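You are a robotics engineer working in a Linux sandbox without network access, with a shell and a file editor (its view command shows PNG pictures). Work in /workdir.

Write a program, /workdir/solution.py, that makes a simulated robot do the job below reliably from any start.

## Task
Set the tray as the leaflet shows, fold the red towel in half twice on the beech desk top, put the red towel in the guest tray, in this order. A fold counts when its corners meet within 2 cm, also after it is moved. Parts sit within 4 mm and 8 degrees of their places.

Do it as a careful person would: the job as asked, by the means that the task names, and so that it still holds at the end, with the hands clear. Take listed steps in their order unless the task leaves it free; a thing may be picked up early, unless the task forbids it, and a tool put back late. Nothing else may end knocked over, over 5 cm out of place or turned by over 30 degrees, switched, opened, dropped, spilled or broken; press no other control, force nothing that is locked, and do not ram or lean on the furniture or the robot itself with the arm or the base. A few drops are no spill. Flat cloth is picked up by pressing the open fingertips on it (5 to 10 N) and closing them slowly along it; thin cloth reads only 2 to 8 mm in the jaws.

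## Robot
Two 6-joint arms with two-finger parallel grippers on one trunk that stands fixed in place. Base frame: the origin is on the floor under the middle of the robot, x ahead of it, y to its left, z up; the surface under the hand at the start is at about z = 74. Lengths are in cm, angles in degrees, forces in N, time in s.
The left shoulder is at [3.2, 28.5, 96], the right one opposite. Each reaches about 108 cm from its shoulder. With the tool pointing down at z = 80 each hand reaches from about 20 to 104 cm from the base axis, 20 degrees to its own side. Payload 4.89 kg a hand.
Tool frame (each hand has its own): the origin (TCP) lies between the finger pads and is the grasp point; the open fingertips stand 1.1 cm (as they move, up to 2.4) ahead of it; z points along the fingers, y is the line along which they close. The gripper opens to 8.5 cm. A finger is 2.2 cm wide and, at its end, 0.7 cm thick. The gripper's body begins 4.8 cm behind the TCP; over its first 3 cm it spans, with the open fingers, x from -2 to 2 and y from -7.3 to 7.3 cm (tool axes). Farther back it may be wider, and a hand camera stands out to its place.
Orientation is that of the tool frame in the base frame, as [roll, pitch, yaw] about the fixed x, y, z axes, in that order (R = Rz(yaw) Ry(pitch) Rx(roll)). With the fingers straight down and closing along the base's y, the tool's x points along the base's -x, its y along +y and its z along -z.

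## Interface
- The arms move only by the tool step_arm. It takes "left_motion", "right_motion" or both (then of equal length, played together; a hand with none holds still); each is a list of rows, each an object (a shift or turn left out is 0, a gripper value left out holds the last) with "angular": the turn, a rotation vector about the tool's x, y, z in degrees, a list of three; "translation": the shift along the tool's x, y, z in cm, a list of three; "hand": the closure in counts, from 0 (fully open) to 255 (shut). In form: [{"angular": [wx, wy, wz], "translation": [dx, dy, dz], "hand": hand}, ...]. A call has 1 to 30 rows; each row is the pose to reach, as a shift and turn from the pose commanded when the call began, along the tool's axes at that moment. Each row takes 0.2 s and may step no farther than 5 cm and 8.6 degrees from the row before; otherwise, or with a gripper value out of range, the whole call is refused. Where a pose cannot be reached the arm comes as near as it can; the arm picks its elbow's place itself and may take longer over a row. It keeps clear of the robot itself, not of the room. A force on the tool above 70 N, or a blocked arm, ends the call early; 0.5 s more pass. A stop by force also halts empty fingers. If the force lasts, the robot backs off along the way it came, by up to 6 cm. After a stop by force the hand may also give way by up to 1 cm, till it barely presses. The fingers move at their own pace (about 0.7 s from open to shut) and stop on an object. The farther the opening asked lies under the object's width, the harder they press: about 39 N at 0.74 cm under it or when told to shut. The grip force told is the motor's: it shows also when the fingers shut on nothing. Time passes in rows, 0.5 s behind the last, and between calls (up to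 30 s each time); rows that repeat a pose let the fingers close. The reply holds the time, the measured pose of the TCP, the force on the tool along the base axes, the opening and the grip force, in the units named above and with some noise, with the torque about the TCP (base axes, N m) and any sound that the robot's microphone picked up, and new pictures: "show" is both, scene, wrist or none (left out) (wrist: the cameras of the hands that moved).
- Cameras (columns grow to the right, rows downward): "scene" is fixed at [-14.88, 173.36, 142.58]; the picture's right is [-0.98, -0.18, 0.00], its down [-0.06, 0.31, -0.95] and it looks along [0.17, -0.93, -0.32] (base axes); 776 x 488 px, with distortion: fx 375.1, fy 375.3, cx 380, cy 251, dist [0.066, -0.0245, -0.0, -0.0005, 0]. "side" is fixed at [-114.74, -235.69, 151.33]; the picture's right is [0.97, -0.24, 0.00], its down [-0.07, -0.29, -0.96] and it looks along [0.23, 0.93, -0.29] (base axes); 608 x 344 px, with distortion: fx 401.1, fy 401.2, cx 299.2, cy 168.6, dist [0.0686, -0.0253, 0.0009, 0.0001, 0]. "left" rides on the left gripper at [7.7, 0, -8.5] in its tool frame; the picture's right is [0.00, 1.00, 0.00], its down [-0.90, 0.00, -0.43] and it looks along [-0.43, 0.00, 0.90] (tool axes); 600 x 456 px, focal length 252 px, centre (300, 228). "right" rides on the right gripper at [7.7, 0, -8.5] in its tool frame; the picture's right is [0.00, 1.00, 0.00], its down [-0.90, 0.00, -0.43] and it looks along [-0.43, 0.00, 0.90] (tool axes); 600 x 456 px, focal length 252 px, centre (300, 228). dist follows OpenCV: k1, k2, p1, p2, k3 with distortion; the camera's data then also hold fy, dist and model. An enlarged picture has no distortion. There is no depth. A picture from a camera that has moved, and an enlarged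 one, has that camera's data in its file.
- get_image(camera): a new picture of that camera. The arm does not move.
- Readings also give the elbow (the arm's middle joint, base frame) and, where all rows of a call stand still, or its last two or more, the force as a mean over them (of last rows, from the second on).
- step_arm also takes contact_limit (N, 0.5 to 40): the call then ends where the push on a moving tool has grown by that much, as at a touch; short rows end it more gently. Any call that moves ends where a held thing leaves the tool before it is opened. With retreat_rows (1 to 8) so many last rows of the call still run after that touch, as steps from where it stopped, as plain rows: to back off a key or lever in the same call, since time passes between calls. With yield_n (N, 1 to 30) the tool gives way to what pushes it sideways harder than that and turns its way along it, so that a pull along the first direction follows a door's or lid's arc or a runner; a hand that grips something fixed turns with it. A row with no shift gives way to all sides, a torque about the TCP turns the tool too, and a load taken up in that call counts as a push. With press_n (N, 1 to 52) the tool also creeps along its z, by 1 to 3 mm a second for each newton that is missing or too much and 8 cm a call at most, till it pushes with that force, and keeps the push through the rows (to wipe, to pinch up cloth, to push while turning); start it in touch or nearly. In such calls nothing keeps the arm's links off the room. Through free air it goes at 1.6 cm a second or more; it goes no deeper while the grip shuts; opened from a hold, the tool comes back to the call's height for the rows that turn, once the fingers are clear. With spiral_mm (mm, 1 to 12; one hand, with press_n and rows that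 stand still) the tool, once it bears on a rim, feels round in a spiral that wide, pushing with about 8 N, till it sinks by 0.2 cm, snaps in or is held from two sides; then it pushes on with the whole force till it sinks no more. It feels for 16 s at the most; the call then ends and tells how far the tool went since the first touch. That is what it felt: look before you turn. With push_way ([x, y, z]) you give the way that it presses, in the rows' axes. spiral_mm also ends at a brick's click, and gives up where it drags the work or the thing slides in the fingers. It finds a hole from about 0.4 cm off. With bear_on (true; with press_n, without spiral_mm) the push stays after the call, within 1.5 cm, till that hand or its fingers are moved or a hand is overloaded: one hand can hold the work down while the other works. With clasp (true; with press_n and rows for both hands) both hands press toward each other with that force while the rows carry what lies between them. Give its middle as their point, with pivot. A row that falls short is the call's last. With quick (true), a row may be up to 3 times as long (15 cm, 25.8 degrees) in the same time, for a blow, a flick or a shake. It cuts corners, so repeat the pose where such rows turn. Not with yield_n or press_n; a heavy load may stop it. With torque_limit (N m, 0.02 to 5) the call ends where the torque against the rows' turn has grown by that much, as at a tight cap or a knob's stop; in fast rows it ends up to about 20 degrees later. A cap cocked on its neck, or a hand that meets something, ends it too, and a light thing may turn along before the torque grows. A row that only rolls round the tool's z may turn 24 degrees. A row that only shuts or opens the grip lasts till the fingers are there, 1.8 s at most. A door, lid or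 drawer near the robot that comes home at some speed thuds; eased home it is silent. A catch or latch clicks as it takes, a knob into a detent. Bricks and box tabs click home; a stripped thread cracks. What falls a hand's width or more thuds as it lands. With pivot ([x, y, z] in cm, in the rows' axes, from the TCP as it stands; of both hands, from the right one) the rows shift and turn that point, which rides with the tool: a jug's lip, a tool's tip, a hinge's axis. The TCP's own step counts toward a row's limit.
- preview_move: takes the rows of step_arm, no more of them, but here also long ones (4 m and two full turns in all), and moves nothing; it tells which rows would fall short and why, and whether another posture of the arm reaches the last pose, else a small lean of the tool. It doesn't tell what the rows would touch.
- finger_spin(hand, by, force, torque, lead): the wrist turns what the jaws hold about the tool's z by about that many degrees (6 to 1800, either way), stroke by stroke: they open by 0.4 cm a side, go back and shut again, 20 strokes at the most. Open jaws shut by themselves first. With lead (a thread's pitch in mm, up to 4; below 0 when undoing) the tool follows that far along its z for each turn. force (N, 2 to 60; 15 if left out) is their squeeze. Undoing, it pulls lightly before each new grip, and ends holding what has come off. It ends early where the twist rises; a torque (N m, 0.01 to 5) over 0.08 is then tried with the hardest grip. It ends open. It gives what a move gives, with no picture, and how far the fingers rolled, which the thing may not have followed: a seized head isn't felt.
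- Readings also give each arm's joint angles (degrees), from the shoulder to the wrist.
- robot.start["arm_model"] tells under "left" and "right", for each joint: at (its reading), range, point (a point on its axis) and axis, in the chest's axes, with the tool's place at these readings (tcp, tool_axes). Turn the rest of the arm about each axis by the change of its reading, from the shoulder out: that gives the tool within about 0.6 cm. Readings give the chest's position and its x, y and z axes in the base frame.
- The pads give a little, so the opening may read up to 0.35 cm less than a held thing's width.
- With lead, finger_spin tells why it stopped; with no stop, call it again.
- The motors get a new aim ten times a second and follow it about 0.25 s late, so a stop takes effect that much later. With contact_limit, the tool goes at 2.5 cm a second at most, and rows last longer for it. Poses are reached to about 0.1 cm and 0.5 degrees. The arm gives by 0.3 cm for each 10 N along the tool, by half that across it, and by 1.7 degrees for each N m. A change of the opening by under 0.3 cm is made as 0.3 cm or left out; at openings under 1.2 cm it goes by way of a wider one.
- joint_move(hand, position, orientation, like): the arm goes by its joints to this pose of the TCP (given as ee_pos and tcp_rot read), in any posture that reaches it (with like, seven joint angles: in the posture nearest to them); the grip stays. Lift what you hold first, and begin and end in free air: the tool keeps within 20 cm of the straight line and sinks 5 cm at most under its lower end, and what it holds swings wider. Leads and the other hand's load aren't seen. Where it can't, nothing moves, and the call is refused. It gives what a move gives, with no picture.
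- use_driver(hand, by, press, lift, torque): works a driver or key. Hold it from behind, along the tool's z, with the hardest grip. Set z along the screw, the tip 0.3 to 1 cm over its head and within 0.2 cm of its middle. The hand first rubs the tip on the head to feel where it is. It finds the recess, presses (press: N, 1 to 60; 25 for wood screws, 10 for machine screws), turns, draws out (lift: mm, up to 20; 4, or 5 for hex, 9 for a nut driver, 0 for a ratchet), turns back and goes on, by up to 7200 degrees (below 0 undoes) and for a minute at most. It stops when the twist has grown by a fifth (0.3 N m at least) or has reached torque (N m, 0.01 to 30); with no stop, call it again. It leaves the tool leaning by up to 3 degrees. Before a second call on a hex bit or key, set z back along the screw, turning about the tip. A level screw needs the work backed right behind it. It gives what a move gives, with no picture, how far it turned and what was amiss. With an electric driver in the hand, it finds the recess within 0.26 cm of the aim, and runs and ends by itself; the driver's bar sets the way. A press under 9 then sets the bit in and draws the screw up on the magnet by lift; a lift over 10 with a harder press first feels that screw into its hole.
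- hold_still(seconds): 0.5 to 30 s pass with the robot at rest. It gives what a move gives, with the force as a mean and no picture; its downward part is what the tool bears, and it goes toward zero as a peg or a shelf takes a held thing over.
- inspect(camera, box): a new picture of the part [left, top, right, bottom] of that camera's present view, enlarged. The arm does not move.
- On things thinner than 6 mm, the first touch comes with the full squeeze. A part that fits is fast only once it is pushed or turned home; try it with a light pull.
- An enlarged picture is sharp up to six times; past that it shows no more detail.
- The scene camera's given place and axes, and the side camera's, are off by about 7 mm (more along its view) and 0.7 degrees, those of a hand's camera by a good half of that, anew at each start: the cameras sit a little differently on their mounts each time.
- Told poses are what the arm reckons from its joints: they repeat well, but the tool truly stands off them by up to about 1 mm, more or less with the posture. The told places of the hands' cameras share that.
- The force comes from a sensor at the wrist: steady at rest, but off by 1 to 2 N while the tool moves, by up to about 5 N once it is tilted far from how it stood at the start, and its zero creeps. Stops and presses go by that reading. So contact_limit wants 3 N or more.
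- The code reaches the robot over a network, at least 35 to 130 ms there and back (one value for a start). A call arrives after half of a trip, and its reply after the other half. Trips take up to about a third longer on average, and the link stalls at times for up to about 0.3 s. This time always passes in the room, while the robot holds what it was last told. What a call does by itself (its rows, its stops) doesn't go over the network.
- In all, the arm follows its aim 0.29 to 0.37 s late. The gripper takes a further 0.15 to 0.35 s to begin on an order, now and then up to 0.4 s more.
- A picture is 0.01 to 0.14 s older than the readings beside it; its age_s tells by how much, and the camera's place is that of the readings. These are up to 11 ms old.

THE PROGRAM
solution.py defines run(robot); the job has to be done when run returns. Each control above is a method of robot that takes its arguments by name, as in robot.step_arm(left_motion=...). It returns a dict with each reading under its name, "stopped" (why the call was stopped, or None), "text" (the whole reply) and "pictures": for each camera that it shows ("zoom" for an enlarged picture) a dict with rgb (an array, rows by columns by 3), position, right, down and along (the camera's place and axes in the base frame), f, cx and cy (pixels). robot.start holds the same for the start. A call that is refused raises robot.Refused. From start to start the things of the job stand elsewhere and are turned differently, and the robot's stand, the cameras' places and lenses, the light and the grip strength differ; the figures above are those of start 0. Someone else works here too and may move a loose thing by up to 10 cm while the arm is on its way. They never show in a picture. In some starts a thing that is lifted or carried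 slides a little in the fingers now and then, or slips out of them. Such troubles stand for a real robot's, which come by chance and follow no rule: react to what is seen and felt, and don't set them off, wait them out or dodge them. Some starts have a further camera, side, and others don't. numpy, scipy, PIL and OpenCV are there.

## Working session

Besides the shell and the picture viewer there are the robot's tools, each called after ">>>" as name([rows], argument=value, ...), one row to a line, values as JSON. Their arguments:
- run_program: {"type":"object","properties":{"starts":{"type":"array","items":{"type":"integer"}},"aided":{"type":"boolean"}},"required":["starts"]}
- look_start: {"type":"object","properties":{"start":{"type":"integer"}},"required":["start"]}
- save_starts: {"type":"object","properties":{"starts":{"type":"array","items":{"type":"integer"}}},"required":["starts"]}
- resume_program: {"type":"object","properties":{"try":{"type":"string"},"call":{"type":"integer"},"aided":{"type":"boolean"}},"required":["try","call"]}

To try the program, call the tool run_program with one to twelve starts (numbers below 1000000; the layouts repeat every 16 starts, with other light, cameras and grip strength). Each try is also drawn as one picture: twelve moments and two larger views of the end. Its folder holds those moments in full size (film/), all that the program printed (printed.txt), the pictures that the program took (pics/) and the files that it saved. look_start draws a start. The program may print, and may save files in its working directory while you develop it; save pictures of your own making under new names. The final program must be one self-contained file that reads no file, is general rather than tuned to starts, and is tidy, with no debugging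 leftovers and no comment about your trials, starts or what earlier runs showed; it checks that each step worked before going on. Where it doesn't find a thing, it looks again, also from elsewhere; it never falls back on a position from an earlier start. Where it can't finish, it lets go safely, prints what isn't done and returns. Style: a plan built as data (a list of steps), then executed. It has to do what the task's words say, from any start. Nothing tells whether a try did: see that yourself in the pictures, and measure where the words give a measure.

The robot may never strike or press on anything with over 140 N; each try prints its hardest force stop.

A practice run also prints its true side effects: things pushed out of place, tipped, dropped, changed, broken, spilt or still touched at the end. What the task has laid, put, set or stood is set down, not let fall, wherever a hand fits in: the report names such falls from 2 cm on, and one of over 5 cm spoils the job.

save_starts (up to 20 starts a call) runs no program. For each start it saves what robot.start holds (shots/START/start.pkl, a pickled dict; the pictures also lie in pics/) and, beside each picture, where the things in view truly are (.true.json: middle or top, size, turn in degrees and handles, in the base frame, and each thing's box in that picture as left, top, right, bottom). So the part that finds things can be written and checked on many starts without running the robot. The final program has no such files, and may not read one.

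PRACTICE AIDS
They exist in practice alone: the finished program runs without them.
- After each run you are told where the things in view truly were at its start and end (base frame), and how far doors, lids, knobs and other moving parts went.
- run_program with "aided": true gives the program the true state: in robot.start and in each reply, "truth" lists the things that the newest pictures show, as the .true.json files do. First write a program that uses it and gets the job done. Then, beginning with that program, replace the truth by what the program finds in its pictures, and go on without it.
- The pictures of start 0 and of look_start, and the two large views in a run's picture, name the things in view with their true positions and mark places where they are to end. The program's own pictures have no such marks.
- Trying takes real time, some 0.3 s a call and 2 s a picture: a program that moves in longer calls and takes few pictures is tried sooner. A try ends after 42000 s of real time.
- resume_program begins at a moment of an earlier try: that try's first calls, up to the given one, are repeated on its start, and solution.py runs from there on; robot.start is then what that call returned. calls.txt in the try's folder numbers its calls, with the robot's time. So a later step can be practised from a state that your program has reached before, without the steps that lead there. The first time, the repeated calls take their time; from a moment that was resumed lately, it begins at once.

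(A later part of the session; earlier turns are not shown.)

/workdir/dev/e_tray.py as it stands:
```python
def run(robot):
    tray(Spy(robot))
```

```bash
cd /workdir && cat src/d_bench.py src/f_cloth.py src/h_plan.py && cat build.py dev/e_all.py dev/debug.py
```

```text
# ---------------------------------------------------------------- the work place

class Bench:
    """The robot at the desk, with all that it has found out about the place."""

    def __init__(self, robot):
        self.robot = robot
        self.arms = Arms(robot)
        self.cameras = {hand: Camera() for hand in HANDS}
        self.desk = DESK_GUESS
        self.places = {}
        self.seated = []
        self.wood = None
        self.front = None
        self.cloth = None
        self.folded = False
        self.pinched = None  # where the corner lies by which the towel was last drawn out
        self.stripe = 0.0  # how far beyond the towel's middle a stripe runs
        self.offset = 0.0  # how much farther from the robot the halved towel's lower layer lies than its upper one
        self.turns = 0  # how often the spread towel has been turned over
        self.farther = 0.0  # how much farther the towel is to jut out, after the jaws have missed a layer

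    def shown(self, hand):
        """The picture that came with the last move."""
        return View(self.arms.reply["pictures"][hand], self.cameras[hand], self.arms.opening(hand))

    def look(self, hand):
        picture = self.robot.get_image(camera=hand)["pictures"][hand]
        return View(picture, self.cameras[hand], self.arms.opening(hand))

    def go(self, hand, *poses, **options):
        if self.arms.move({hand: list(poses)}, **options):
            raise Trouble(f"the {hand} hand was stopped: {self.arms.halt}")

    def go_both(self, paths, **options):
        if self.arms.move(paths, **options):
            raise Trouble(f"the hands were stopped: {self.arms.halt}")

    def raised(self, hand, height):
        pose = self.arms.pose(hand)
        pose[2] = max(pose[2], self.desk + height)
        return self.within_reach(hand, pose)

    def within_reach(self, hand, pose, spare=1.5):
        """The pose, drawn in toward the shoulder as far as the arm needs."""
        inward = unit(self.arms.links[hand]["shoulder"][:2] - pose[:2])
        while self.arms.spare_reach(hand, pose) < spare:
            pose = shifted(pose, 0.5 * inward)
        return pose

    def view_from(self, hand, xy, height, yaw=0.0):
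        pose = self.within_reach(hand, pose_at(xy, self.desk + height, yaw))
        self.go(hand, self.raised(hand, min(height, 16.0)), pose, opening=OPEN, show="wrist")
        return self.shown(hand)

    def overview(self):
        """Both hands look down on the whole desk."""
        paths = {hand: [self.raised(hand, 16.0), pose_at((77.0, 23.0 * SIDE[hand]), self.desk + 42.0)] for hand in HANDS}
        self.go_both(paths, opening=OPEN, show="wrist")
        views = [self.shown(hand) for hand in HANDS]
        for view in views:
            view.learn_tint(self.desk)
        self.wood = bare_wood(views, self.desk)
        return views

    def parked(self, hand):
        return pose_at((62.0, 42.0 * SIDE[hand]), self.desk + 28.0)

    def rings(self):
        """The point between the tray's two rings."""
        return np.mean([self.places[ring][:2] for ring in RINGS], axis=0)

    def bare_spot(self, near, but=None):
        """A place near this one with bare desk top all round it, and no part (but one) between it and the front edge."""
        room = np.minimum(ndimage.distance_transform_edt(np.pad(self.wood, 1))[1:-1, 1:-1] * CELL, 8.0)
        for shape, place in self.places.items():
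            if shape is not but:
                room = np.minimum(room, np.linalg.norm(np.minimum(GRID - place[:2], (0.0, np.inf)), axis=-1) - 3.0)
        room -= 0.15 * np.linalg.norm(GRID - near, axis=-1)
        return GRID[np.unravel_index(np.argmax(room), room.shape)]


def bare_wood(views, desk):
    """The cells of the work area where some view shows bare desk top."""
    grid = plane(WORK_X, WORK_Y, desk)
    wood = np.zeros(grid.shape[:2], bool)
    for view in views:
        wood |= view.sees(grid) & (sample(view.colour("wood"), view.project(grid)) > 0.5)
    return ndimage.binary_opening(wood, iterations=3)


def front_edge(views, desk):
    """The x at which the desk top begins."""
    wood = bare_wood(views, desk)[:, np.abs(WORK_Y) < 20.0]
    return float(np.median(WORK_X[np.argmax(wood, axis=0)])) + 2 * CELL


def find_things(views, desk):
    found = {}
    for shapes, foot in (((CUP, LID), desk), ((STRAINER, POT), desk), (RINGS, desk + TRAY_FLOOR)):
        found.update(spot_all(shapes, views, foot, taken=[place for place, _ in found.values()]))
    return {shape: place for shape, (place, score) in found.items() if score > 0.3}


def feel_desk(bench):
    """Touch a bare spot of the desk with the open fingertips."""
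    arms, xy = bench.arms, bench.bare_spot((70.0, -12.0))
    bench.go("right", *(tip_pose(xy, bench.desk + height, OPEN) for height in (10.0, 2.0)))
    if arms.move({"right": [tip_pose(xy, bench.desk - 2.0, OPEN)]}, step=0.25, contact_limit=4.0):
        arms.rest(["right"])
        give = 0.03 * max(arms.reply["right_force"][2], 0.0)
        bench.desk = arms.measured("right")[2] - tip_length(OPEN) + 0.3 * give
    bench.go("right", bench.raised("right", 14.0))


def survey(bench):
    """Find the parts and the rings from several sides, and calibrate the hand cameras on them."""
    views = bench.overview()
    for xy in ((70.0, -38.0), (80.0, -8.0), (62.0, -20.0), None):
        bench.places = find_things(views, bench.desk)
        missing = [shape.name for shape in PARTS + RINGS if shape not in bench.places]
        if not missing:
            break
        if xy is None:
            raise Trouble("not found: " + ", ".join(missing))
        views.append(bench.view_from("right", xy, 34.0))
    feel_desk(bench)
    parts, rings = (np.mean([bench.places[shape][:2] for shape in group], axis=0) for group in (PARTS, RINGS))
    views += [bench.view_from("right", parts, height, yaw) for height, yaw in ((19.0, 70.0), (21.0, -70.0))]
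    ring_view = bench.view_from("right", rings + (-4.0, 2.0), 16.0, -10.0)
    bench.go("right", bench.parked("right"))
    views += [bench.view_from("left", parts + (-3.0, 7.0), height, yaw) for height, yaw in ((19.0, -90.0), (21.0, 40.0))]
    bench.go("left", bench.parked("left"))
    bench.places.update(find_things(views, bench.desk))
    for ring, (place, score) in spot_all(RINGS, [ring_view], bench.desk + TRAY_FLOOR).items():
        if score > 0.3:
            bench.places[ring] = place
    calibrate(views + [ring_view], bench.places)
    bench.front = front_edge(views[:2], bench.desk)


# ---------------------------------------------------------------- seeing the towel

TOWEL_LONG, TOWEL_SHORT = 39.3, 27.5
CHECK = 4.42  # from one stripe of the towel to the next
AHEAD, LEFT = np.array([1.0, 0.0]), np.array([0.0, 1.0])
CORNERS = np.array([[-1.0, 1.0], [-1.0, -1.0], [1.0, -1.0], [1.0, 1.0]])  # the near ones first


def disc(radius):
    ticks = np.arange(-round(radius / CELL), round(radius / CELL) + 1) * CELL
    return np.hypot(*np.meshgrid(ticks, ticks)) <= radius + 0.05


def within(xy, radius):
    return np.linalg.norm(GRID - xy[:2], axis=-1) < radius


@dataclass
class Corner:
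    """A point of the silhouette that juts out, the way into the cloth from it, and its angle."""

    tip: np.ndarray
    inward: np.ndarray
    angle: float


@dataclass
class Box:
    """The rectangle that the silhouette fills best."""

    centre: np.ndarray
    axes: np.ndarray  # the directions of its sides: away from the robot, and to the left
    size: np.ndarray

    @property
    def skew(self):
        return bearing(self.axes[0])

    def corner(self, signs, inset=0.0):
        return self.centre + (np.asarray(signs) * (self.size / 2 - inset)) @ self.axes


class Cloth:
    """The towel's silhouette and check pattern on the work area, as one view shows them."""

    def __init__(self, bench, view, height=0.3, region=True):
        grid = plane(WORK_X, WORK_Y, bench.desk + height)
        pixels, rings = view.project(grid), bench.rings()
        crockery = (GRID[..., 0] > rings[0] - 4.5) & (GRID[..., 1] < rings[1] + 11.0)
        self.view, self.seen = view, view.sees(grid) & region
        red = ndimage.binary_opening(self.seen & ~crockery & (sample(view.colour("towel"), pixels) > 0.5), disc(0.4))
        bright = sample(view.tone[..., 0], pixels)
        pale = (sample(view.colour("pale"), pixels) > 0.5) & (bright > np.sum(bright[red]) / max(red.sum(), 1) - 0.5)
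        cloth = red | pale & self.seen & ndimage.binary_dilation(red, disc(1.0)) & (GRID[..., 0] > bench.front)
        patches, _ = ndimage.label(ndimage.binary_fill_holes(ndimage.binary_closing(cloth, disc(0.75))))
        self.mask = patches == 1 + np.argmax(np.bincount(patches.ravel(), minlength=2)[1:])
        self.points = GRID[self.mask]
        self.share = len(self.points) * CELL ** 2 / (TOWEL_LONG * TOWEL_SHORT)
        self.pattern = sample(view.chroma()[..., 0], pixels)

    def is_whole(self):
        return self.share > 0.08 and self.seen[ndimage.binary_dilation(self.mask, iterations=2)].all()

    def corner_at(self, tip, radius=5.0):
        near = self.mask & within(tip, radius)
        return Corner(tip, unit(GRID[near].mean(axis=0) - tip), 360.0 * near.sum() / disc(radius).sum())

    def corners(self, radius=3.5):
        kernel = disc(radius).astype(np.float32)
        cover = cv2.filter2D(self.mask.astype(np.float32), -1, kernel / kernel.sum())
        cover[~self.mask] = 1.0
        tips = (cover == ndimage.minimum_filter(cover, size=int(6.0 / CELL))) & (cover < 0.42)
        return [self.corner_at(tip) for tip in GRID[tips]]

    def weave(self, xy, radius):
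        """The direction of the uppermost stripes around a point, up to a quarter turn, and how evenly they run (0 to 1)."""
        slope = ndimage.sobel(self.pattern, 0) + 1j * ndimage.sobel(self.pattern, 1)
        slope = slope[ndimage.binary_erosion(self.mask, iterations=2) & within(xy, radius)]
        power = np.abs(slope) ** 2 + 1e-6
        mean = np.sum(slope ** 4 / power) / (power.sum() + 1e-6)
        return np.angle(mean, deg=True) / 4, abs(mean)

    def span(self, along, aside, low, high):
        """Where the cloth begins and ends along a direction, over a band of places across it."""
        position, offset = self.points @ along, self.points @ aside
        lines = [position[np.abs(offset - middle) < 0.3] for middle in np.arange(low, high, 0.25)]
        ends = [(line.min(), line.max()) for line in lines if len(line)]
        if not ends:
            raise Trouble("the towel is out of shape")
        return np.median(ends, axis=0)

    @cached_property
    def box(self):
        angle, _ = self.weave(self.points.mean(axis=0), 25.0)
        axes = np.array([heading(angle), heading(angle + 90.0)])
        spans = np.array([self.span(along, aside, *np.percentile(self.points @ aside, (10, 90)))
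                          for along, aside in (axes, axes[::-1])])
        return Box(spans.mean(axis=1) @ axes, axes, spans[:, 1] - spans[:, 0])

    def beside(self, axis, side, low=1.0, high=4.0):
        """Where the cloth begins and ends along one axis of its box, in a band inside one of the box's edges."""
        along, aside = self.box.axes[axis], side * self.box.axes[1 - axis]
        edge = self.box.centre @ aside + self.box.size[1 - axis] / 2
        return self.span(along, aside, edge - high, edge - low)

    def near_corners(self):
        """The left and the right end of the edge that is nearest to the robot."""
        tips = [self.points[np.argmax(self.points @ (-1.0, SIDE[hand]))] for hand in HANDS]
        away, corners = -across(unit(tips[0] - tips[1])), []
        for hand, tip in zip(HANDS, tips):
            outward = SIDE[hand] * across(away)
            near = self.span(away, outward, tip @ outward - 3.0, tip @ outward - 0.5)[0]
            corners.append(near * away + self.span(outward, away, near + 0.5, near + 3.0)[1] * outward)
        return corners

    def turned_corners(self, slack, which=CORNERS):
        """The corners of the spread towel that are turned in: where each ought to lie, and the way into the cloth from there."""
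        corners = []
        for signs in which:
            edges = np.array([self.beside(axis, signs[1 - axis], 3.5, 7.0)[int(signs[axis] > 0)] for axis in (0, 1)])
            tip, outward = edges @ self.box.axes, unit(signs @ self.box.axes)
            note('      corner', signs, '%.2f' % (tip @ outward - np.max(self.points @ outward)))
            if tip @ outward - np.max(self.points @ outward) > slack:
                corners.append(Corner(tip, -outward, 90.0))
        return corners

    def stripe_near(self, position, along, region):
        """Where the stripe nearest to this position along a direction runs, judged from a region of the cloth."""
        region = region & ndimage.binary_erosion(self.mask & self.seen, iterations=2)
        if region.sum() * CELL ** 2 < 10.0:
            raise Trouble("the towel's stripes are not to be seen")
        phase = 2 * np.pi * (GRID[region] @ along - position) / CHECK
        waves = np.column_stack([wave(order * phase) for order in (1, 2, 0) for wave in (np.cos, np.sin)])
        return position + CHECK * bearing(-np.linalg.lstsq(waves, self.pattern[region], rcond=None)[0]) / 360.0

    def stripes_along(self, start, end):
        """How plainly unbroken stripes run beside this line, as they do beside an edge that lies uppermost."""
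        along = unit(end - start)
        inward = across(along) * np.sign((self.points.mean(axis=0) - start) @ across(along))
        way, depth = (GRID - start) @ along, (GRID - start) @ inward
        band = ndimage.binary_erosion(self.mask, iterations=2) & (way > 2.0) & (way < gap(start, end) - 9.0) & (np.abs(depth - 3.5) < 3.5)
        if band.sum() * CELL ** 2 < 60.0:
            return 0.0
        values = (self.pattern[band] - self.pattern[band].mean()) / self.pattern[band].std()
        return max(abs(np.mean(values * np.exp(2j * np.pi * (depth + slope * way)[band] / period)))
                   for period in np.arange(3.6, 4.9, 0.2) for slope in np.linspace(-0.08, 0.08, 9))

    def neatness(self, corner):
        return self.weave(corner.tip + 3.5 * corner.inward, 3.5)[1]

    def free_edge(self):
        """The left and the right corner of a long edge that lies uppermost across the desk, or None."""
        choices = []
        for first, second in itertools.permutations(self.corners(), 2):
            length = gap(first.tip, second.tip)
            if 32.0 < length < 42.0 and abs(first.tip[1] - second.tip[1]) > 0.6 * length and self.neatness(first) > 0.38:
                stripes = self.stripes_along(first.tip, second.tip)
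                score = stripes + 0.5 * (self.neatness(first) + self.neatness(second)) - 0.015 * abs(length - TOWEL_LONG)
                score += 0.15 * (self.share > 0.75 and first.tip[0] > self.box.centre[0])
                if stripes > 0.27:
                    choices.append((score - 0.004 * max(second.angle - 100.0, 0.0), first, second))
        if choices:
            return sorted(max(choices, key=lambda choice: choice[0])[1:], key=lambda corner: -corner.tip[1])


# ---------------------------------------------------------------- the plan

@dataclass(frozen=True)
class Step:
    """One step of the job.  A step on the towel has a test that tells from the last look at it whether its result holds."""

    name: str
    action: Callable
    holds: Optional[Callable] = None


LEAFLET = (Seat(CUP, BIG_RING, 0.0), Seat(STRAINER, CUP, 3.2), Seat(LID, STRAINER, 4.3), Seat(POT, SMALL_RING, 0.0, -45.0))

PLAN = [
    Step("find the tea things", survey),
    *(Step(f"set the {seat.part.name} in the {seat.base.name}", partial(set_part, seat=seat)) for seat in LEAFLET),
    Step("spread the towel out", spread_towel, lies_open),
    Step("smooth its corners", smooth_towel, lies_flat),
    Step("fold it in half", fold_once, is_halved),
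    Step("fold it in half again", fold_twice, is_quartered),
    Step("lay it in the tray", stow_towel, is_stowed),
]
SETBACKS = 8


def free_hands(bench):
    """Set down what the hands hold, and take them clear."""
    arms = bench.arms
    if arms.holds_part("right"):
        let_down(bench)
    aloft = [hand for hand in HANDS if holds_cloth(bench, hand) and arms.pose(hand)[2] > bench.desk + 7.0][:1]
    for hand in reversed(HANDS):
        if hand not in aloft:
            arms.grip([hand], max(arms.opening(hand), 5.0))
            along = axes_of(arms.pose(hand))[:, 2]
            back = bench.within_reach(hand, shifted(arms.pose(hand), -5.0 * along[:2], -5.0 * along[2]))
            high = bench.within_reach(hand, shifted(back, z=max(bench.desk + 18.0 - back[2], 0.0)))
            arms.move({hand: [back, high, bench.parked(hand)]}, step=3.5)
    for hand in aloft:
        lay_on_desk(bench, hand)


def step_to_repeat(bench, index):
    """After a setback: the last step up to this one that can start from the towel as it now lies."""
    if PLAN[index - 1].holds and PLAN[index].holds:
        see_towel(bench, "right", bench.cloth.box.centre, 0.5)
        while PLAN[index - 1].holds and not PLAN[index - 1].holds(bench):
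            index -= 1
    return index


def run(robot):
    bench, index, setbacks, shaken = Bench(robot), 0, 0, False
    while index < len(PLAN) and setbacks <= SETBACKS:
        try:
            if shaken:
                free_hands(bench)
                index, shaken = step_to_repeat(bench, index), False
            step = PLAN[index]
            note('STEP', step.name)
            step.action(bench)
            if step.holds and not step.holds(bench):
                raise Trouble("the towel does not lie as it should")
            dump(bench)
            index += 1
        except (Trouble, robot.Refused) as trouble:
            print(f"setback in '{PLAN[index].name}': {trouble}")
            note('SETBACK', trouble)
            setbacks, shaken = setbacks + 1, True
    if index < len(PLAN):
        print("not done:", "; ".join(step.name for step in PLAN[index:]))
        free_hands(bench)
"""usage: build.py [experiment file]: joins src/*.py (plus dev/debug.py and the experiment) into solution.py"""
import sys,glob
code=''.join(open(f).read() for f in sorted(glob.glob('/workdir/src/*.py')))
open('/workdir/dev/lib.py','w').write(code)
if len(sys.argv)>1:
    code+='\n\n'+open('/workdir/dev/debug.py').read()+'\n\n'+open('/workdir/dev/common.py').read()+'\n\n'+open(sys.argv[1]).read()
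compile(code,'solution.py','exec')
open('/workdir/solution.py','w').write(code)
SETBACKS=3
_run=run
_spread=spread_towel
class Enough(Exception): pass
def spread_once(bench):
    if (bench.folded or getattr(bench,'nspread',0)>2) and not REDO: raise Enough()
    bench.nspread=getattr(bench,'nspread',0)+1
    _spread(bench)
REDO=False
PLAN=[Step(s.name,spread_once,s.holds) if s.action is _spread else s for s in PLAN]
def scene_zoom(bench,xyz,half=22.0):
    try:
        p=Spy.me.start['pictures']['scene']; A=np.array([p['right'],p['down'],p['along']]); l=A@(np.array(xyz)-p['position'])
        c=np.array([p['cx'],p['cy']])+p['f']*l[:2]/l[2]; h=np.array([1.4,1.0])*half*p['f']/l[2]
        bench.robot.inspect(camera='scene',box=[int(x) for x in (*(c-h),*(c+h))])
    except Exception as e: note('zoom',repr(e))
_carry=carry
def carry(bench,paths,**k):
    _carry(bench,paths,**k)
    if bench.folded:
        p=bench.arms.pose('right'); scene_zoom(bench,(p[0],p[1],(p[2]+bench.desk)/2),max(16.0,(p[2]-bench.desk)/2+8))
_turn=turn_over
def turn_over(bench):
    bench.nturn=getattr(bench,'nturn',0)+1
    if bench.nturn>5: raise Enough()
    _turn(bench)
def run(robot):
    try: _run(Spy(robot))
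    except Enough: print('stopped instead of spreading again')
def variant(n,k=0):
    v=(int(abs(Spy.me.start['left_ee_pos'][0]*100+Spy.me.start['right_ee_pos'][1]*100))//(7**k))%n
    note('   variant',k,v); return v
import time, pickle, os
def truth(r):
    t=r.get('truth') or []
    if isinstance(t,dict): t=t.get('things',t)
    return {(x['name']+('_top' if 'top' in x else '')):x for x in t}
class Spy:
    """Logs every call to log.txt and keeps every reply that has pictures."""
    def __init__(s,robot):
        s.robot=robot; s.start=robot.start; s.Refused=robot.Refused; s.n=0; s.t0=time.time(); s.f=open('log.txt','a'); s.truth=truth(robot.start)
        Spy.me=s
    def note(s,*a):
        print(*a,file=s.f,flush=True)
    def __getattr__(s,name):
        def call(**k):
            r=getattr(s.robot,name)(**k); s.n+=1
            line='#%d %.0fs %s'%(s.n,time.time()-s.t0,name)
            if 't' in r: line+=' t=%.1f'%r['t']
            for h in HANDS:
                if h+'_motion' in k and h+'_ee_pos' in r:
                    line+=' | %s%d %s %s F%s o%.2f g%.0f'%(h[0],len(k[h+'_motion']),r[h+'_ee_pos'],r[h+'_tcp_rot'],r[h+'_force'],r[h+'_opening'],r[h+'_grasp_force'])
            line+=' '+' '.join('%s=%s'%(a,b) for a,b in k.items() if 'motion' not in a)
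            if r.get('stopped'): line+=' STOP '+r['stopped'][:70]
            extra=[l for l in r['text'].split('\n') if not l.startswith(('t:','left_','right_','chest','left joints','right joints','stopped')) and ' times; ' not in l and l.strip()]
            if extra: line+=' TEXT '+' / '.join(extra)[:300]
            s.note(line)
            if r.get('pictures'):
                pickle.dump(r,open('reply_%03d.pkl'%s.n,'wb'))
                T=truth(r); s.truth.update(T)
                t=T.get('red towel')
                if t and (t['own_corners']!=getattr(s,'was',None)):
                    s.was=t['own_corners']; s.note('      towel',t['own_corners'],t['lies_open'],t['top_z'])
            return r
        return call
def note(*a): Spy.me.note(*a)
```

```bash
cd /workdir && cat src/e_tray.py && cat dev/q1.py dev/mock.py && ls dev .
```

```text
# ---------------------------------------------------------------- setting the tray

@dataclass(frozen=True)
class Seat:
    """One step of the leaflet: a part, what it goes into, and how high it then stands in that."""

    part: Round
    base: Round
    rise: float
    yaw: float = 0.0


@dataclass
class Hold:
    """How a part sits in the right hand: its foot in the tool frame, and the pitch that stands it upright."""

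    foot: np.ndarray
    pitch: float

    def pose(self, xy, z, yaw):
        pose = pose_at(xy, z, yaw, self.pitch * heading(yaw))
        pose[:3] -= axes_of(pose) @ self.foot
        return pose

    def state(self, pose):
        return np.append(pose[:3] + axes_of(pose) @ self.foot, pose[4:] - self.pitch * heading(pose[3]))


OVER_PARTS = CUP.height + 1.6
BESIDE_SEAT = np.array([-1.5, 7.5, 0.0])
SQUEEZE = 0.8  # how far under a part's width the jaws are told to close


def grasp_pose(part, foot, yaw, pitch):
    return tip_pose(foot, foot[2] + part.tips, part.width, yaw, pitch * heading(yaw))


def choose_grasp(bench, seat):
    """A yaw that keeps the fingers clear of the other parts, and the least pitch that reaches both ends."""
    part, foot = seat.part, bench.places[seat.part]
    target = bench.places[seat.base] + seat.rise * UP

    def room(yaw):
        jaws, least = across(heading(yaw)), 2.0
        for other in PARTS:
            offset, top = bench.places[other][:2] - foot[:2], bench.places[other][2] + other.height - foot[2]
            for half_span, half_width, low in ((part.width / 2 + 2.5, 1.2, part.tips - 0.5), (6.3, 2.0, part.tips + 3.0)):
                if other is not part and top > low:
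                    nearest = jaws * np.clip(offset @ jaws, -half_span, half_span)
                    least = min(least, gap(offset, nearest) - half_width - other.face[1])
        return least - 0.004 * abs(yaw - seat.yaw)

    for pitch in (0.0, 5.0, 10.0, 15.0, 20.0, 25.0):
        def reaches(place, yaw, lift):
            return bench.arms.spare_reach("right", shifted(grasp_pose(part, place, yaw, pitch), z=lift)) > 1.5

        yaws = [yaw for yaw in np.arange(-90.0, 91.0, 10.0) if reaches(foot, yaw, OVER_PARTS - part.tips)]
        roomy = yaws and room(max(yaws, key=room)) > 0.3 - pitch / 25
        if roomy and reaches(target, seat.yaw, 7.0) and reaches(target + BESIDE_SEAT, 0.0, 7.0):
            return max(yaws, key=room), pitch
    raise Trouble(f"the {part.name} or its place is out of reach")


def sight(bench, shape, view, within):
    """The shape's foot as a close view shows it, at most so far from where it was; None if it is not there."""
    was = bench.places[shape]
    others = [place for other, place in bench.places.items() if other.colour == shape.colour and gap(place, was) > 4.0]
    guess, score = spot(shape, [view], was[2], near=was, within=within, taken=others)
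    fits = [measure(shape, view, upright(foot), 0.7) for foot in ([was, guess] if score > 0.2 else [was])]
    state, share = max(fits, key=lambda fit: fit[1])
    note('   sight', shape.name, state[:3].round(2), 'was', was.round(2), 'share %.2f score %.2f' % (share, score))
    return state[:3] if share > 0.38 else None


def ground(bench, xy):
    """The height of what a part stands on at this place: the tray's floor or the desk."""
    offset = xy[:2] - bench.rings()
    return bench.desk + TRAY_FLOOR * (-30.3 < offset[0] < 6.0 and abs(offset[1]) < 10.0)


def search(bench, part):
    """The state of a part that is not where it was.  Look under the hand, then from further sides, and closely at each guess."""
    others = [bench.places[other] for other in PARTS if other is not part and other.colour == part.colour]
    part = replace(part, colour=part.colour.replace("grey", "light grey"))  # it may lie on the dark grey tray
    for xy, yaw in ((bench.arms.pose("right")[:2], 0.0), ((78.0, -25.0), 0.0), ((74.0, -4.0), 20.0), ((70.0, -45.0), -20.0)):
        guess, score = spot(part, [bench.view_from("right", xy, 30.0, yaw)], bench.desk, taken=others)
        note('   search', part.name, guess.round(2), 'score %.2f' % score)
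        if score > 0.25:
            views = [bench.view_from("right", guess[:2] + (3.0, aside), 19.0) for aside in (-8.0, 8.0)]
            state, score = how_it_lies(part, views, np.append(guess[:2], ground(bench, guess)))
            note('   lies', state.round(2), 'score %.2f' % score)
            if score > 0.8:
                return state
    raise Trouble(f"the {part.name} is not to be found")


def check_hold(bench, part):
    if not bench.arms.holds_part("right"):
        raise Trouble(f"the {part.name} is not in the jaws")


def let_down(bench):
    """Lower the right hand till what it holds bears on something, and open the jaws."""
    arms = bench.arms
    arms.move({"right": [shifted(arms.pose("right"), z=bench.desk - arms.pose("right")[2])]}, step=0.3, contact_limit=3.5)
    arms.grip(["right"], arms.opening("right") + 0.4, arms.opening("right") + 1.8)


def tip_up(bench, part, state):
    """Take a part that has tipped over across its axis, and set it down on free desk top with the hand pitched.

    That stands it up from its side, or lays it on its side from its head.  Where the hand camera would
    be in the way of this, the part is only turned round.
    """
    arms, belt, width = bench.arms, posed(part.belt * UP, state), 2 * part.face[1]
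    xy, shoulder = bench.bare_spot((bench.front + 15.0, -3.0), part), arms.links["right"]["shoulder"][:2]
    outward, facing = bearing(belt[:2] - shoulder), bearing(xy - shoulder) + 140.0
    twist = wrap(bearing(state[3:]) - outward)
    yaw = outward + (twist if abs(twist) < (100.0 if belt[0] > bench.front + 22.0 else 165.0) else wrap(twist + 180.0))
    ahead, tilt = heading(yaw), state[3:] @ heading(yaw)
    grasp = arms.reaching("right", belt[:2] + 0.55 * ahead, max(belt[2] - 1.2, ground(bench, belt) + 0.15), yaw, width, 22.0 * ahead)
    above = bench.within_reach("right", shifted(grasp, z=OVER_PARTS))
    bench.go("right", bench.raised("right", 16.0), above, shifted(grasp, z=5.5), opening=min(width + 3.0, OPEN))
    arms.move({"right": [grasp]}, contact_limit=6.0)
    arms.grip(["right"], width + 0.5, width - SQUEEZE)
    check_hold(bench, part)
    pitch, grasp = np.clip(tilt, 0.0, 57.0 + grasp[4:] @ ahead), arms.pose("right")
    turn = Rotation.from_euler("z", facing - yaw, degrees=True).as_matrix() @ swing(-pitch * ahead)
    goal = resting(part, xy, bench.desk, (tilt - pitch) * heading(facing))
    down = pose_of(goal[:3] + turn @ (grasp[:3] - state[:3]), turn @ axes_of(grasp), facing)
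    note('   tip_up', grasp.round(1), down.round(1))
    transit = [above, pose_at(down, above[2], yaw)] if gap(grasp, down) > 6.0 else [shifted(grasp, z=3.0)]
    bench.go("right", *transit, pose_at(down, down[2] + 3.5, facing), shifted(down, z=2.5), shifted(down, z=1.0), step=3.0)
    let_down(bench)
    back = shifted(arms.pose("right"), -4.0 * axes_of(down)[:2, 2], 4.0)
    bench.go("right", back, shifted(back, z=12.0), pose_at(down, bench.desk + 24.0), step=3.0)


def find_again(bench, part):
    """Find a part that is not where it was, and stand it up if it has tipped over."""
    for _ in range(5):
        if bench.arms.holds_part("right"):
            let_down(bench)
        bench.go("right", bench.raised("right", 17.0), opening=OPEN)
        state = search(bench, part)
        bench.places[part] = state[:3]
        if not np.any(state[3:]):
            return
        tip_up(bench, part, state)
    raise Trouble(f"the {part.name} does not stay upright")


def pick(bench, seat):
    """Take the part, and return how it is held."""
    arms, part = bench.arms, seat.part
    for _ in range(4):
        aim, (yaw, pitch) = bench.places[part], choose_grasp(bench, seat)
        above = shifted(grasp_pose(part, aim, yaw, pitch), z=OVER_PARTS - part.tips)
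        transit = shifted(above, z=max(0.0, min(arms.pose("right")[2], bench.desk + 16.0) - above[2]))
        bench.go("right", bench.within_reach("right", transit), above, opening=OPEN, show="wrist")
        foot = sight(bench, part, bench.shown("right"), 11.0)
        if foot is None:
            raise Trouble(f"the {part.name} is not where it was")
        bench.places[part] = foot
        if gap(foot, aim) < 1.0:
            break
    above = shifted(above, foot - aim)
    bench.go("right", above, opening=min(part.width + 3.0, OPEN))
    if arms.move({"right": [grasp_pose(part, foot, yaw, pitch)]}, contact_limit=6.0, show="wrist"):
        raise Trouble(f"the fingers met something on the way down to the {part.name}")
    state, share = measure(part, bench.shown("right"), upright(foot), 0.6)
    note('   between', (state[:3] - foot).round(2), 'share %.2f' % share)
    if share < 0.25:
        raise Trouble(f"the {part.name} is not between the fingers")
    if gap(state, foot) > 0.25:
        foot = bench.places[part] = state[:3]
        bench.go("right", grasp_pose(part, foot, yaw, pitch))
    arms.grip(["right"], part.width + 0.5, part.width - SQUEEZE)
    check_hold(bench, part)
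    pose = arms.measured("right")
    return Hold(axes_of(pose).T @ (foot - pose[:3]) * [1.0, 0.0, 1.0], pitch)


def carry_height(bench, part, start, end):
    """The lowest height of the part's foot that clears the tray's rim and all parts near the way."""
    height, way = bench.desk + 3.2, end[:2] - start[:2]
    for other in PARTS:
        place = bench.places[other]
        nearest = start[:2] + way * np.clip((place[:2] - start[:2]) @ way / max(way @ way, 1e-6), 0.0, 1.0)
        distance = gap(place, nearest)
        if other is not part and distance < 10.5:
            height = max(height, place[2] + other.height + 1.3 - (0.0 if distance < 7.0 else part.tips))
    return height


def has_slid(bench, part, hold):
    """See in the newest picture whether the part has slid or swung in the fingers; if so, update the hold."""
    check_hold(bench, part)
    pose, view = bench.arms.measured("right"), bench.shown("right")
    ahead, expected = heading(pose[3]), hold.state(pose)
    ways = np.array([[*ahead, 0.0, 0.0, 0.0], [0.0, 0.0, 1.0, 0.0, 0.0], [*(0.26 * part.tips * ahead), 0.0, *(15.0 * ahead)]])
    state, share = measure(part, view, expected, 0.2)
    loose, loose_share = measure(part, view, expected, 1.2, ways)
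    note('   held', part.name, (state - expected).round(2), '%.2f' % share, (loose - expected).round(2), '%.2f' % loose_share)
    if loose_share > 1.3 * share + 0.05:
        state, share = loose, loose_share
    if share < 0.25 or np.linalg.norm((state - expected) * [1.0, 1.0, 0.6, 0.06, 0.06]) < 0.25:
        return False
    hold.foot = axes_of(pose).T @ (state[:3] - pose[:3]) * [1.0, 0.0, 1.0]
    hold.pitch = float((pose[4:] - state[3:]) @ ahead)
    return True


def sight_base(bench, seat, hold, height):
    """Hold the part beside its seat and see where that is.  The tray's other things move with it."""
    for lift in (0.0, 6.0, 12.0):
        was = bench.places[seat.base]
        pose = bench.within_reach("right", hold.pose(was + BESIDE_SEAT, height + lift, 0.0), 0.5)
        bench.go("right", pose, step=3.0, show="wrist")
        has_slid(bench, seat.part, hold)
        foot = sight(bench, seat.base, bench.shown("right"), 2.0 + lift)
        if foot is not None:
            for shape in RINGS + tuple(bench.seated):
                bench.places[shape] = bench.places[shape] + (foot - was)
            return
    raise Trouble(f"the {seat.base.name} is not where it was")


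def place(bench, seat, hold):
    """Carry the held part over and let it down into its seat."""
    arms, part, start = bench.arms, seat.part, bench.places[seat.part]
    rim = bench.places[seat.base][2] + seat.base.height
    height = carry_height(bench, part, start, bench.places[seat.base] + BESIDE_SEAT)
    bench.go("right", shifted(arms.pose("right"), z=height - start[2]), step=3.0)
    height = max(height, rim + 1.5)
    for attempt in range(3):
        sight_base(bench, seat, hold, height)
        target = bench.places[seat.base] + seat.rise * UP
        bench.go("right", *(hold.pose(target, z, seat.yaw) for z in (height, rim + 0.9)), step=2.5, show="wrist")
        if has_slid(bench, part, hold):
            bench.go("right", hold.pose(target, rim + 0.9, seat.yaw), step=2.5)
        seated = hold.pose(target, target[2], seat.yaw)
        if not (target[2] + 1.0 < rim and arms.move({"right": [shifted(seated, z=0.8)]}, contact_limit=4.0)):
            arms.move({"right": [shifted(seated, z=-0.8)]}, step=0.25, contact_limit=3.5)
        check_hold(bench, part)
        note('   seat error', (arms.pose("right") - seated).round(2))
        if arms.pose("right")[2] < seated[2] + 0.3:
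            break
        if attempt == 2:
            arms.rest(["right"], press_n=6.0, spiral_mm=4.0)
        else:
            bench.go("right", hold.pose(target, height, seat.yaw), step=2.5)
    bench.places[part] = hold.state(arms.pose("right"))[:3]
    release(bench, part)


def release(bench, part):
    bench.arms.grip(["right"], part.width + 0.4, part.width + 1.8)
    bench.go("right", shifted(bench.arms.pose("right"), z=part.height - part.tips + 2.5), step=2.5, show="wrist")


def put_back(bench, hold, foot):
    """Stand a held part on the desk again where it came from."""
    yaw, high = bench.arms.pose("right")[3], bench.desk + 12.0
    bench.go("right", bench.raised("right", 12.0 + hold.foot[2]), *(hold.pose(foot, z, yaw) for z in (high, foot[2] + 2.0)), step=3.0)
    let_down(bench)


def is_seated(bench, seat, view):
    target = upright(bench.places[seat.base] + seat.rise * UP)
    state, share = measure(seat.part, view, target, 0.5)
    loose, loose_share = measure(seat.part, view, state, 0.2, np.diag([1.0, 1.0, 1.0, 10.0, 10.0])[2:])
    note('   seated?', seat.part.name, (state - target).round(2), '%.2f' % share, (loose - target).round(2), '%.2f' % loose_share)
    if share > 0.3:
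        bench.places[seat.part] = state[:3]
    return share > 0.4 and gap(state, target) < 0.35 and np.linalg.norm(loose[3:]) < 6.0


def set_part(bench, seat):
    """Seat one part, and see that it sits."""
    part, hold, source, lost = seat.part, None, None, False
    for _ in range(7):
        try:
            if hold and bench.arms.holds_part("right"):
                put_back(bench, hold, source)
            hold = None
            if lost:
                find_again(bench, part)
            hold, source, lost = pick(bench, seat), bench.places[part], False
            place(bench, seat, hold)
            if is_seated(bench, seat, bench.shown("right")):
                bench.seated.append(part)
                return
        except Trouble as trouble:
            print("once more:", trouble)
            lost = True
    raise Trouble(f"the {part.name} could not be seated")
"""Q runs: corner story.  q1.py RUN [v]; corners are named Lt Lb Rt Rb (left/right, top/bottom after fold 1)"""
import re,ast,glob,sys,numpy as np,pickle
V=len(sys.argv)>2
< truncated lines 303-320 >
...   idx=None
            continue
        if not idx: continue
        if m and (V or 'TRUTH' in l) and not (V and np.array_equal(seen,last)):
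            seen=last; C={k:last[j]-(front,0,74.1) for k,j in idx.items()}; d=np.linalg.norm(last[:,None]-last[None],axis=-1).max()
            if d<7: out+='\n  #%d ALL %.1f @%s '%(n,d,p(C['Rb']))+' '.join(k+p(C[k]-C['Rb']) for k in ('Rt','Lt','Lb'))
            elif np.linalg.norm(C['Lt']-C['Lb'])<7 or V: out+='\n  #%d '%n+' '.join('%sb%s t-b%s'%(s,p(C[s+'b']),p(C[s+'t']-C[s+'b'])) for s in 'LR')
            else: out+='\n  #%d '%n+' '.join(k+p(C[k]) for k in ('Lt','Rt'))
        elif 'STOP' in l and 'contact_limit' not in l: out+=' | #%d '%n+l[l.index('STOP'):][:70]
        elif not m and not l.startswith('#') and 'touch' not in l and l.strip() and not re.match(r' +(corner \[|open\?|tray|stowed)',l): out+=' | '+re.sub(r'\s+',' ',l.strip()).replace('np.float64','').replace('array','').replace('folded? share ','')
    print(out)
"""kinematic mock: flat synthetic pictures, checks rows and reach"""
import sys,os,pickle,numpy as np,cv2
from scipy.spatial.transform import Rotation as R
FRONT=float(sys.argv[1]); TY=float(sys.argv[2])
os.makedirs('/tmp/m_start%s'%sys.argv[3],exist_ok=True); os.chdir('/tmp/m_start%s'%sys.argv[3]); open('log.txt','w')
sys.path.insert(0,'/workdir'); import solution as S
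sys.path.insert(0,'/workdir/dev'); from ik import Arm
IK={h:Arm(h) for h in S.HANDS}; POSES=[]
K=8; xs=np.arange(30,130,1/K); ys=np.arange(-90,90,1/K); X,Y=np.meshgrid(xs,ys,indexing='ij')
def draw(polys):
    im=np.zeros(X.shape+(3,),np.uint8); im[:]=(190,140,85); im[X<FRONT]=(90,88,85); im[(abs(X-FRONT-22.3)<18.5)&(abs(Y-TY)<10.5)]=(45,45,45)
    for P,ang in polys:
        m=np.zeros(X.shape,np.uint8); cv2.fillPoly(m,[np.int32([((p[1]+90)*K,(p[0]-30)*K) for p in P])],1)
        c,s=np.cos(np.radians(ang)),np.sin(np.radians(ang)); w=((X*c+Y*s)%4.4<1)|((Y*c-X*s)%4.4<1)
        im[(m>0)&~w]=(150,40,32); im[(m>0)&w]=(175,125,105)
    return im
def box(c,a,b,t=0):
    u,v=S.heading(t),S.heading(t+90); return [(tuple(np.array(c)+i*a/2*u+j*b/2*v)) for i,j in((1,1),(1,-1),(-1,-1),(-1,1))],t
F=FRONT; Yc=max(TY+36.5,6); OV=float(sys.argv[4]) if len(sys.argv)>4 else 3.1

IM={k:draw(s) for k,s in dict(start=[([(F+32,36),(F+14,42),(F+8,18),(F+18,14)],20)],
 trail=[([(F+17,Yc+27),(F+8,Yc+2),(F+16,Yc-16),(F+26,Yc+4)],30)],
 diag=[([(F+8,Yc+23.7),(F+8,Yc-23.7),(F+30.3,Yc-8)],-35),([(F+8,Yc+23.7),(F+8,Yc-23.7),(F+30.3,Yc+8)],35)],
 flat=[box((F+17,Yc),27.5,39.3)], jut=[box((F-2.5+13.75,Yc),27.5,39.3)], half=[box((F-2.5+6.8,max(Yc,10.5)),13.6,39.3,0.5)], quart=[box((F-2.6+6.75,max(Yc,10.5)-10),13.5,19.6)], tray=[box((F+16.7,TY),19.6,13.5)]).items()}
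def after(name,stage,before=False):
    f=getattr(S,name)
    def g(*a,**k):
        st=stage() if callable(stage) else stage
        if before: rob.next=st
        r=f(*a,**k)
        if not before: rob.stage=st
        return r
    setattr(S,name,g)
after('trail','trail'); after('lay_diagonal','diag'); after('lay_flat','flat')
after('unclamp',lambda:{'jut':'half','half':'quart'}.get(rob.stage,'tray'))
_fo=S.fold_once; _je=S.jut_edge
def fo(b):
    def je(b):
        r=_je(b); rob.stage='jut'; return r
    S.jut_edge=je; _fo(b); S.jut_edge=_je
S.fold_once=fo
S.variant=lambda n,k=0:1
_jc=S.jutting_corner
S.jutting_corner=lambda b,c,h,flipped=False:np.array([F-2.45,max(Yc,10.5)+S.SIDE[h]*19.6]) if flipped else _jc(b,c,h)
S.Cloth.stripe_near=lambda s,p,a,r:p
_see=S.see_towel
def see(*a,**k):
    if rob.next: rob.stage,rob.next=rob.next,None
    return _see(*a,**k)
S.see_towel=see
class Robot:
    Refused=ValueError
    def __init__(s):
        s.start=pickle.load(open('/workdir/shots/0/start.pkl','rb')); s.t=0; s.stage='start'; s.next=None; s.F={}
        s.p={h:np.array(s.start[h+'_ee_pos'],float) for h in S.HANDS}; s.R={h:R.from_euler('xyz',s.start[h+'_tcp_rot'],degrees=True).as_matrix() for h in S.HANDS}; s.o=dict.fromkeys(S.HANDS,8.5); s.worst={}
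    def pic(s,h):
        A=s.R[h]; eye=s.p[h]+A@[7.7,0,-8.5]; ax=[A@np.array(v) for v in([0,1,0],[-.903,0,-.43],[-.43,0,.903])]
        u,v=np.meshgrid((np.arange(600)-299.5)/252,(np.arange(456)-227.5)/252); d=u[...,None]*ax[0]+v[...,None]*ax[1]+ax[2]
        P=eye+d*((74-eye[2])/np.minimum(d[...,2:],-.01))
        return dict(rgb=cv2.remap(IM[s.stage],np.float32((P[...,1]+90)*K),np.float32((P[...,0]-30)*K),1,borderMode=cv2.BORDER_REPLICATE),position=eye,right=ax[0],down=ax[1],along=ax[2],f=252,cx=300,cy=228)
    def reply(s,hs=()):
        r=dict(t=round(s.t,1),stopped=None,text='',pictures={h:s.pic(h) for h in hs})
        for h in S.HANDS: r.update({h+'_ee_pos':s.p[h].round(2).tolist(),h+'_tcp_rot':R.from_matrix(s.R[h]).as_euler('xyz',degrees=True).round(1).tolist(),h+'_force':[0,0,s.F.get(h,0)],h+'_opening':max(s.o[h],.4),h+'_grasp_force':0})
        return r
    def inspect(s,**k): return s.reply()
    def get_image(s,camera): return s.reply([camera])
    def step_arm(s,show=None,**k):
        hs=[h for h in S.HANDS if h+'_motion' in k]; adv=False
        for h in hs:
            rows=k[h+'_motion'][:2 if 'contact_limit' in k else 99]; assert 1<=len(rows)<=30; p0,R0=s.p[h],s.R[h]; was=s.o[h]; worst=(99,)
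            for r in rows:
                p=p0+R0@r['translation']; A=R0@R.from_rotvec(r['angular'],degrees=True).as_matrix()
                assert np.linalg.norm(p-s.p[h])<5 and np.degrees(R.from_matrix(s.R[h].T@A).magnitude())<8.6,(p-s.p[h])
                s.p[h],s.R[h]=p,A
                a=IK[h]; a.solve(p,A); worst=min(worst,(round(a.margin.min() if a.err<0.3 else -99,1),int(a.margin.argmin()),p.round(1).tolist()))
                if 'hand' in r: s.o[h]=8.5*(1-r['hand']/255)
                lean=S.unit(A[:2,2])*np.degrees(np.arccos(min(1,-A[2,2]))); yaw=S.bearing((S.swing(lean).T@A@S.TOOL_DOWN)[:,0])
                sp=s.arms.spare_reach(h,S.pose_at(p,p[2],yaw,lean))
                if sp<0.4 or abs(yaw)>140: print('  !!',h,p.round(1),round(yaw),lean.round(),round(sp,1),'stage',s.stage)
            if worst[0]<5: print('  joint',h,worst,S.Spy.me.n+1,s.stage)
            s.F[h]=k.get('press_n',0)
            if 'press_n' in k: s.p[h][2]=74+S.tip_length(s.o[h])
            adv|=was<.5 and s.o[h]>2
        d=np.linalg.norm(s.p['left']-s.p['right']); POSES.append((S.Spy.me.n+1,{h:(s.p[h].copy(),s.R[h].copy(),s.o[h]) for h in S.HANDS}))
        if d<10: print('  close',round(d,1),s.p['left'].round(),s.p['right'].round(),s.stage)
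        s.t+=.2*len(rows)+.7
        return dict(s.reply(hs if show else ()),stopped='touch' if 'contact_limit' in k else None)
rob=Robot(); spy=S.Spy(rob); b=S.Bench(spy); rob.arms=b.arms; b.overview(); b.front=FRONT
b.places={x:np.array([FRONT+34.8,TY+(-4.5 if x not in(S.POT,S.SMALL_RING) else 4.9),74.5]) for x in S.PARTS+S.RINGS}
for st in S.PLAN[5:]:
    S.note('STEP',st.name); getattr(S,st.action.__name__.replace("spread_once","spread_towel"))(b); print(st.name,st.holds(b),round(rob.t))
S.free_hands(b)
b.cloth.box.centre=np.array([F+17,Yc])
for s in S.CORNERS: S.sweep(b,S.Corner(np.array([F+17,Yc])+s*(13.8,19.7),-S.unit(s),90)); print(s,POSES[-2][1]['left' if s[1]>0 else 'right'][1][:,2].round(2))

pickle.dump(POSES,open('/workdir/dev/poses_%s.pkl'%sys.argv[3],'wb'))
.:
build.py
dev
mont.py
pics
runs
shots
solution.py
src
start0
truths.py
view

dev:
__pycache__
base.py
c1.py
common.py
common_old.py
debug.py
e_all.py
e_f1.py
e_f2.py
e_lay.py
e_pose.py
e_prev.py
e_prev2.py
e_prev3.py
e_prev4.py
e_s.py
e_survey.py
e_t1.py
e_t2.py
e_tip.py
e_tip2.py
e_tmp.py
e_tray.py
e_x.py
f1.py
g_towel_013.py.txt
ik.py
lib.py
log.sh
mock.py
old
p.py
pics.py
poses_1.pkl
poses_2.pkl
poses_3.pkl
poses_4.pkl
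prof.py
q1.py
q2.py
rep.sh
rep2.sh
sh2.py
sh3.py
sh4.py
sheet.py
short.sh
story.py
t1.py
t10.py
t11.py
t12.py
t13.py
t14.py
t15.py
t16.py
t17.py
t18.py
t2.py
t20.py
t21.py
t3.py
t30.py
t31.py
t4.py
t40.py
t41.py
t42.py
t43.py
t44.py
t45.py
t46.npy
t46.py
t47.py
t48.py
t5.py
t6.py
t7.py
t8.py
t9.py
util.py
zooms.py
```

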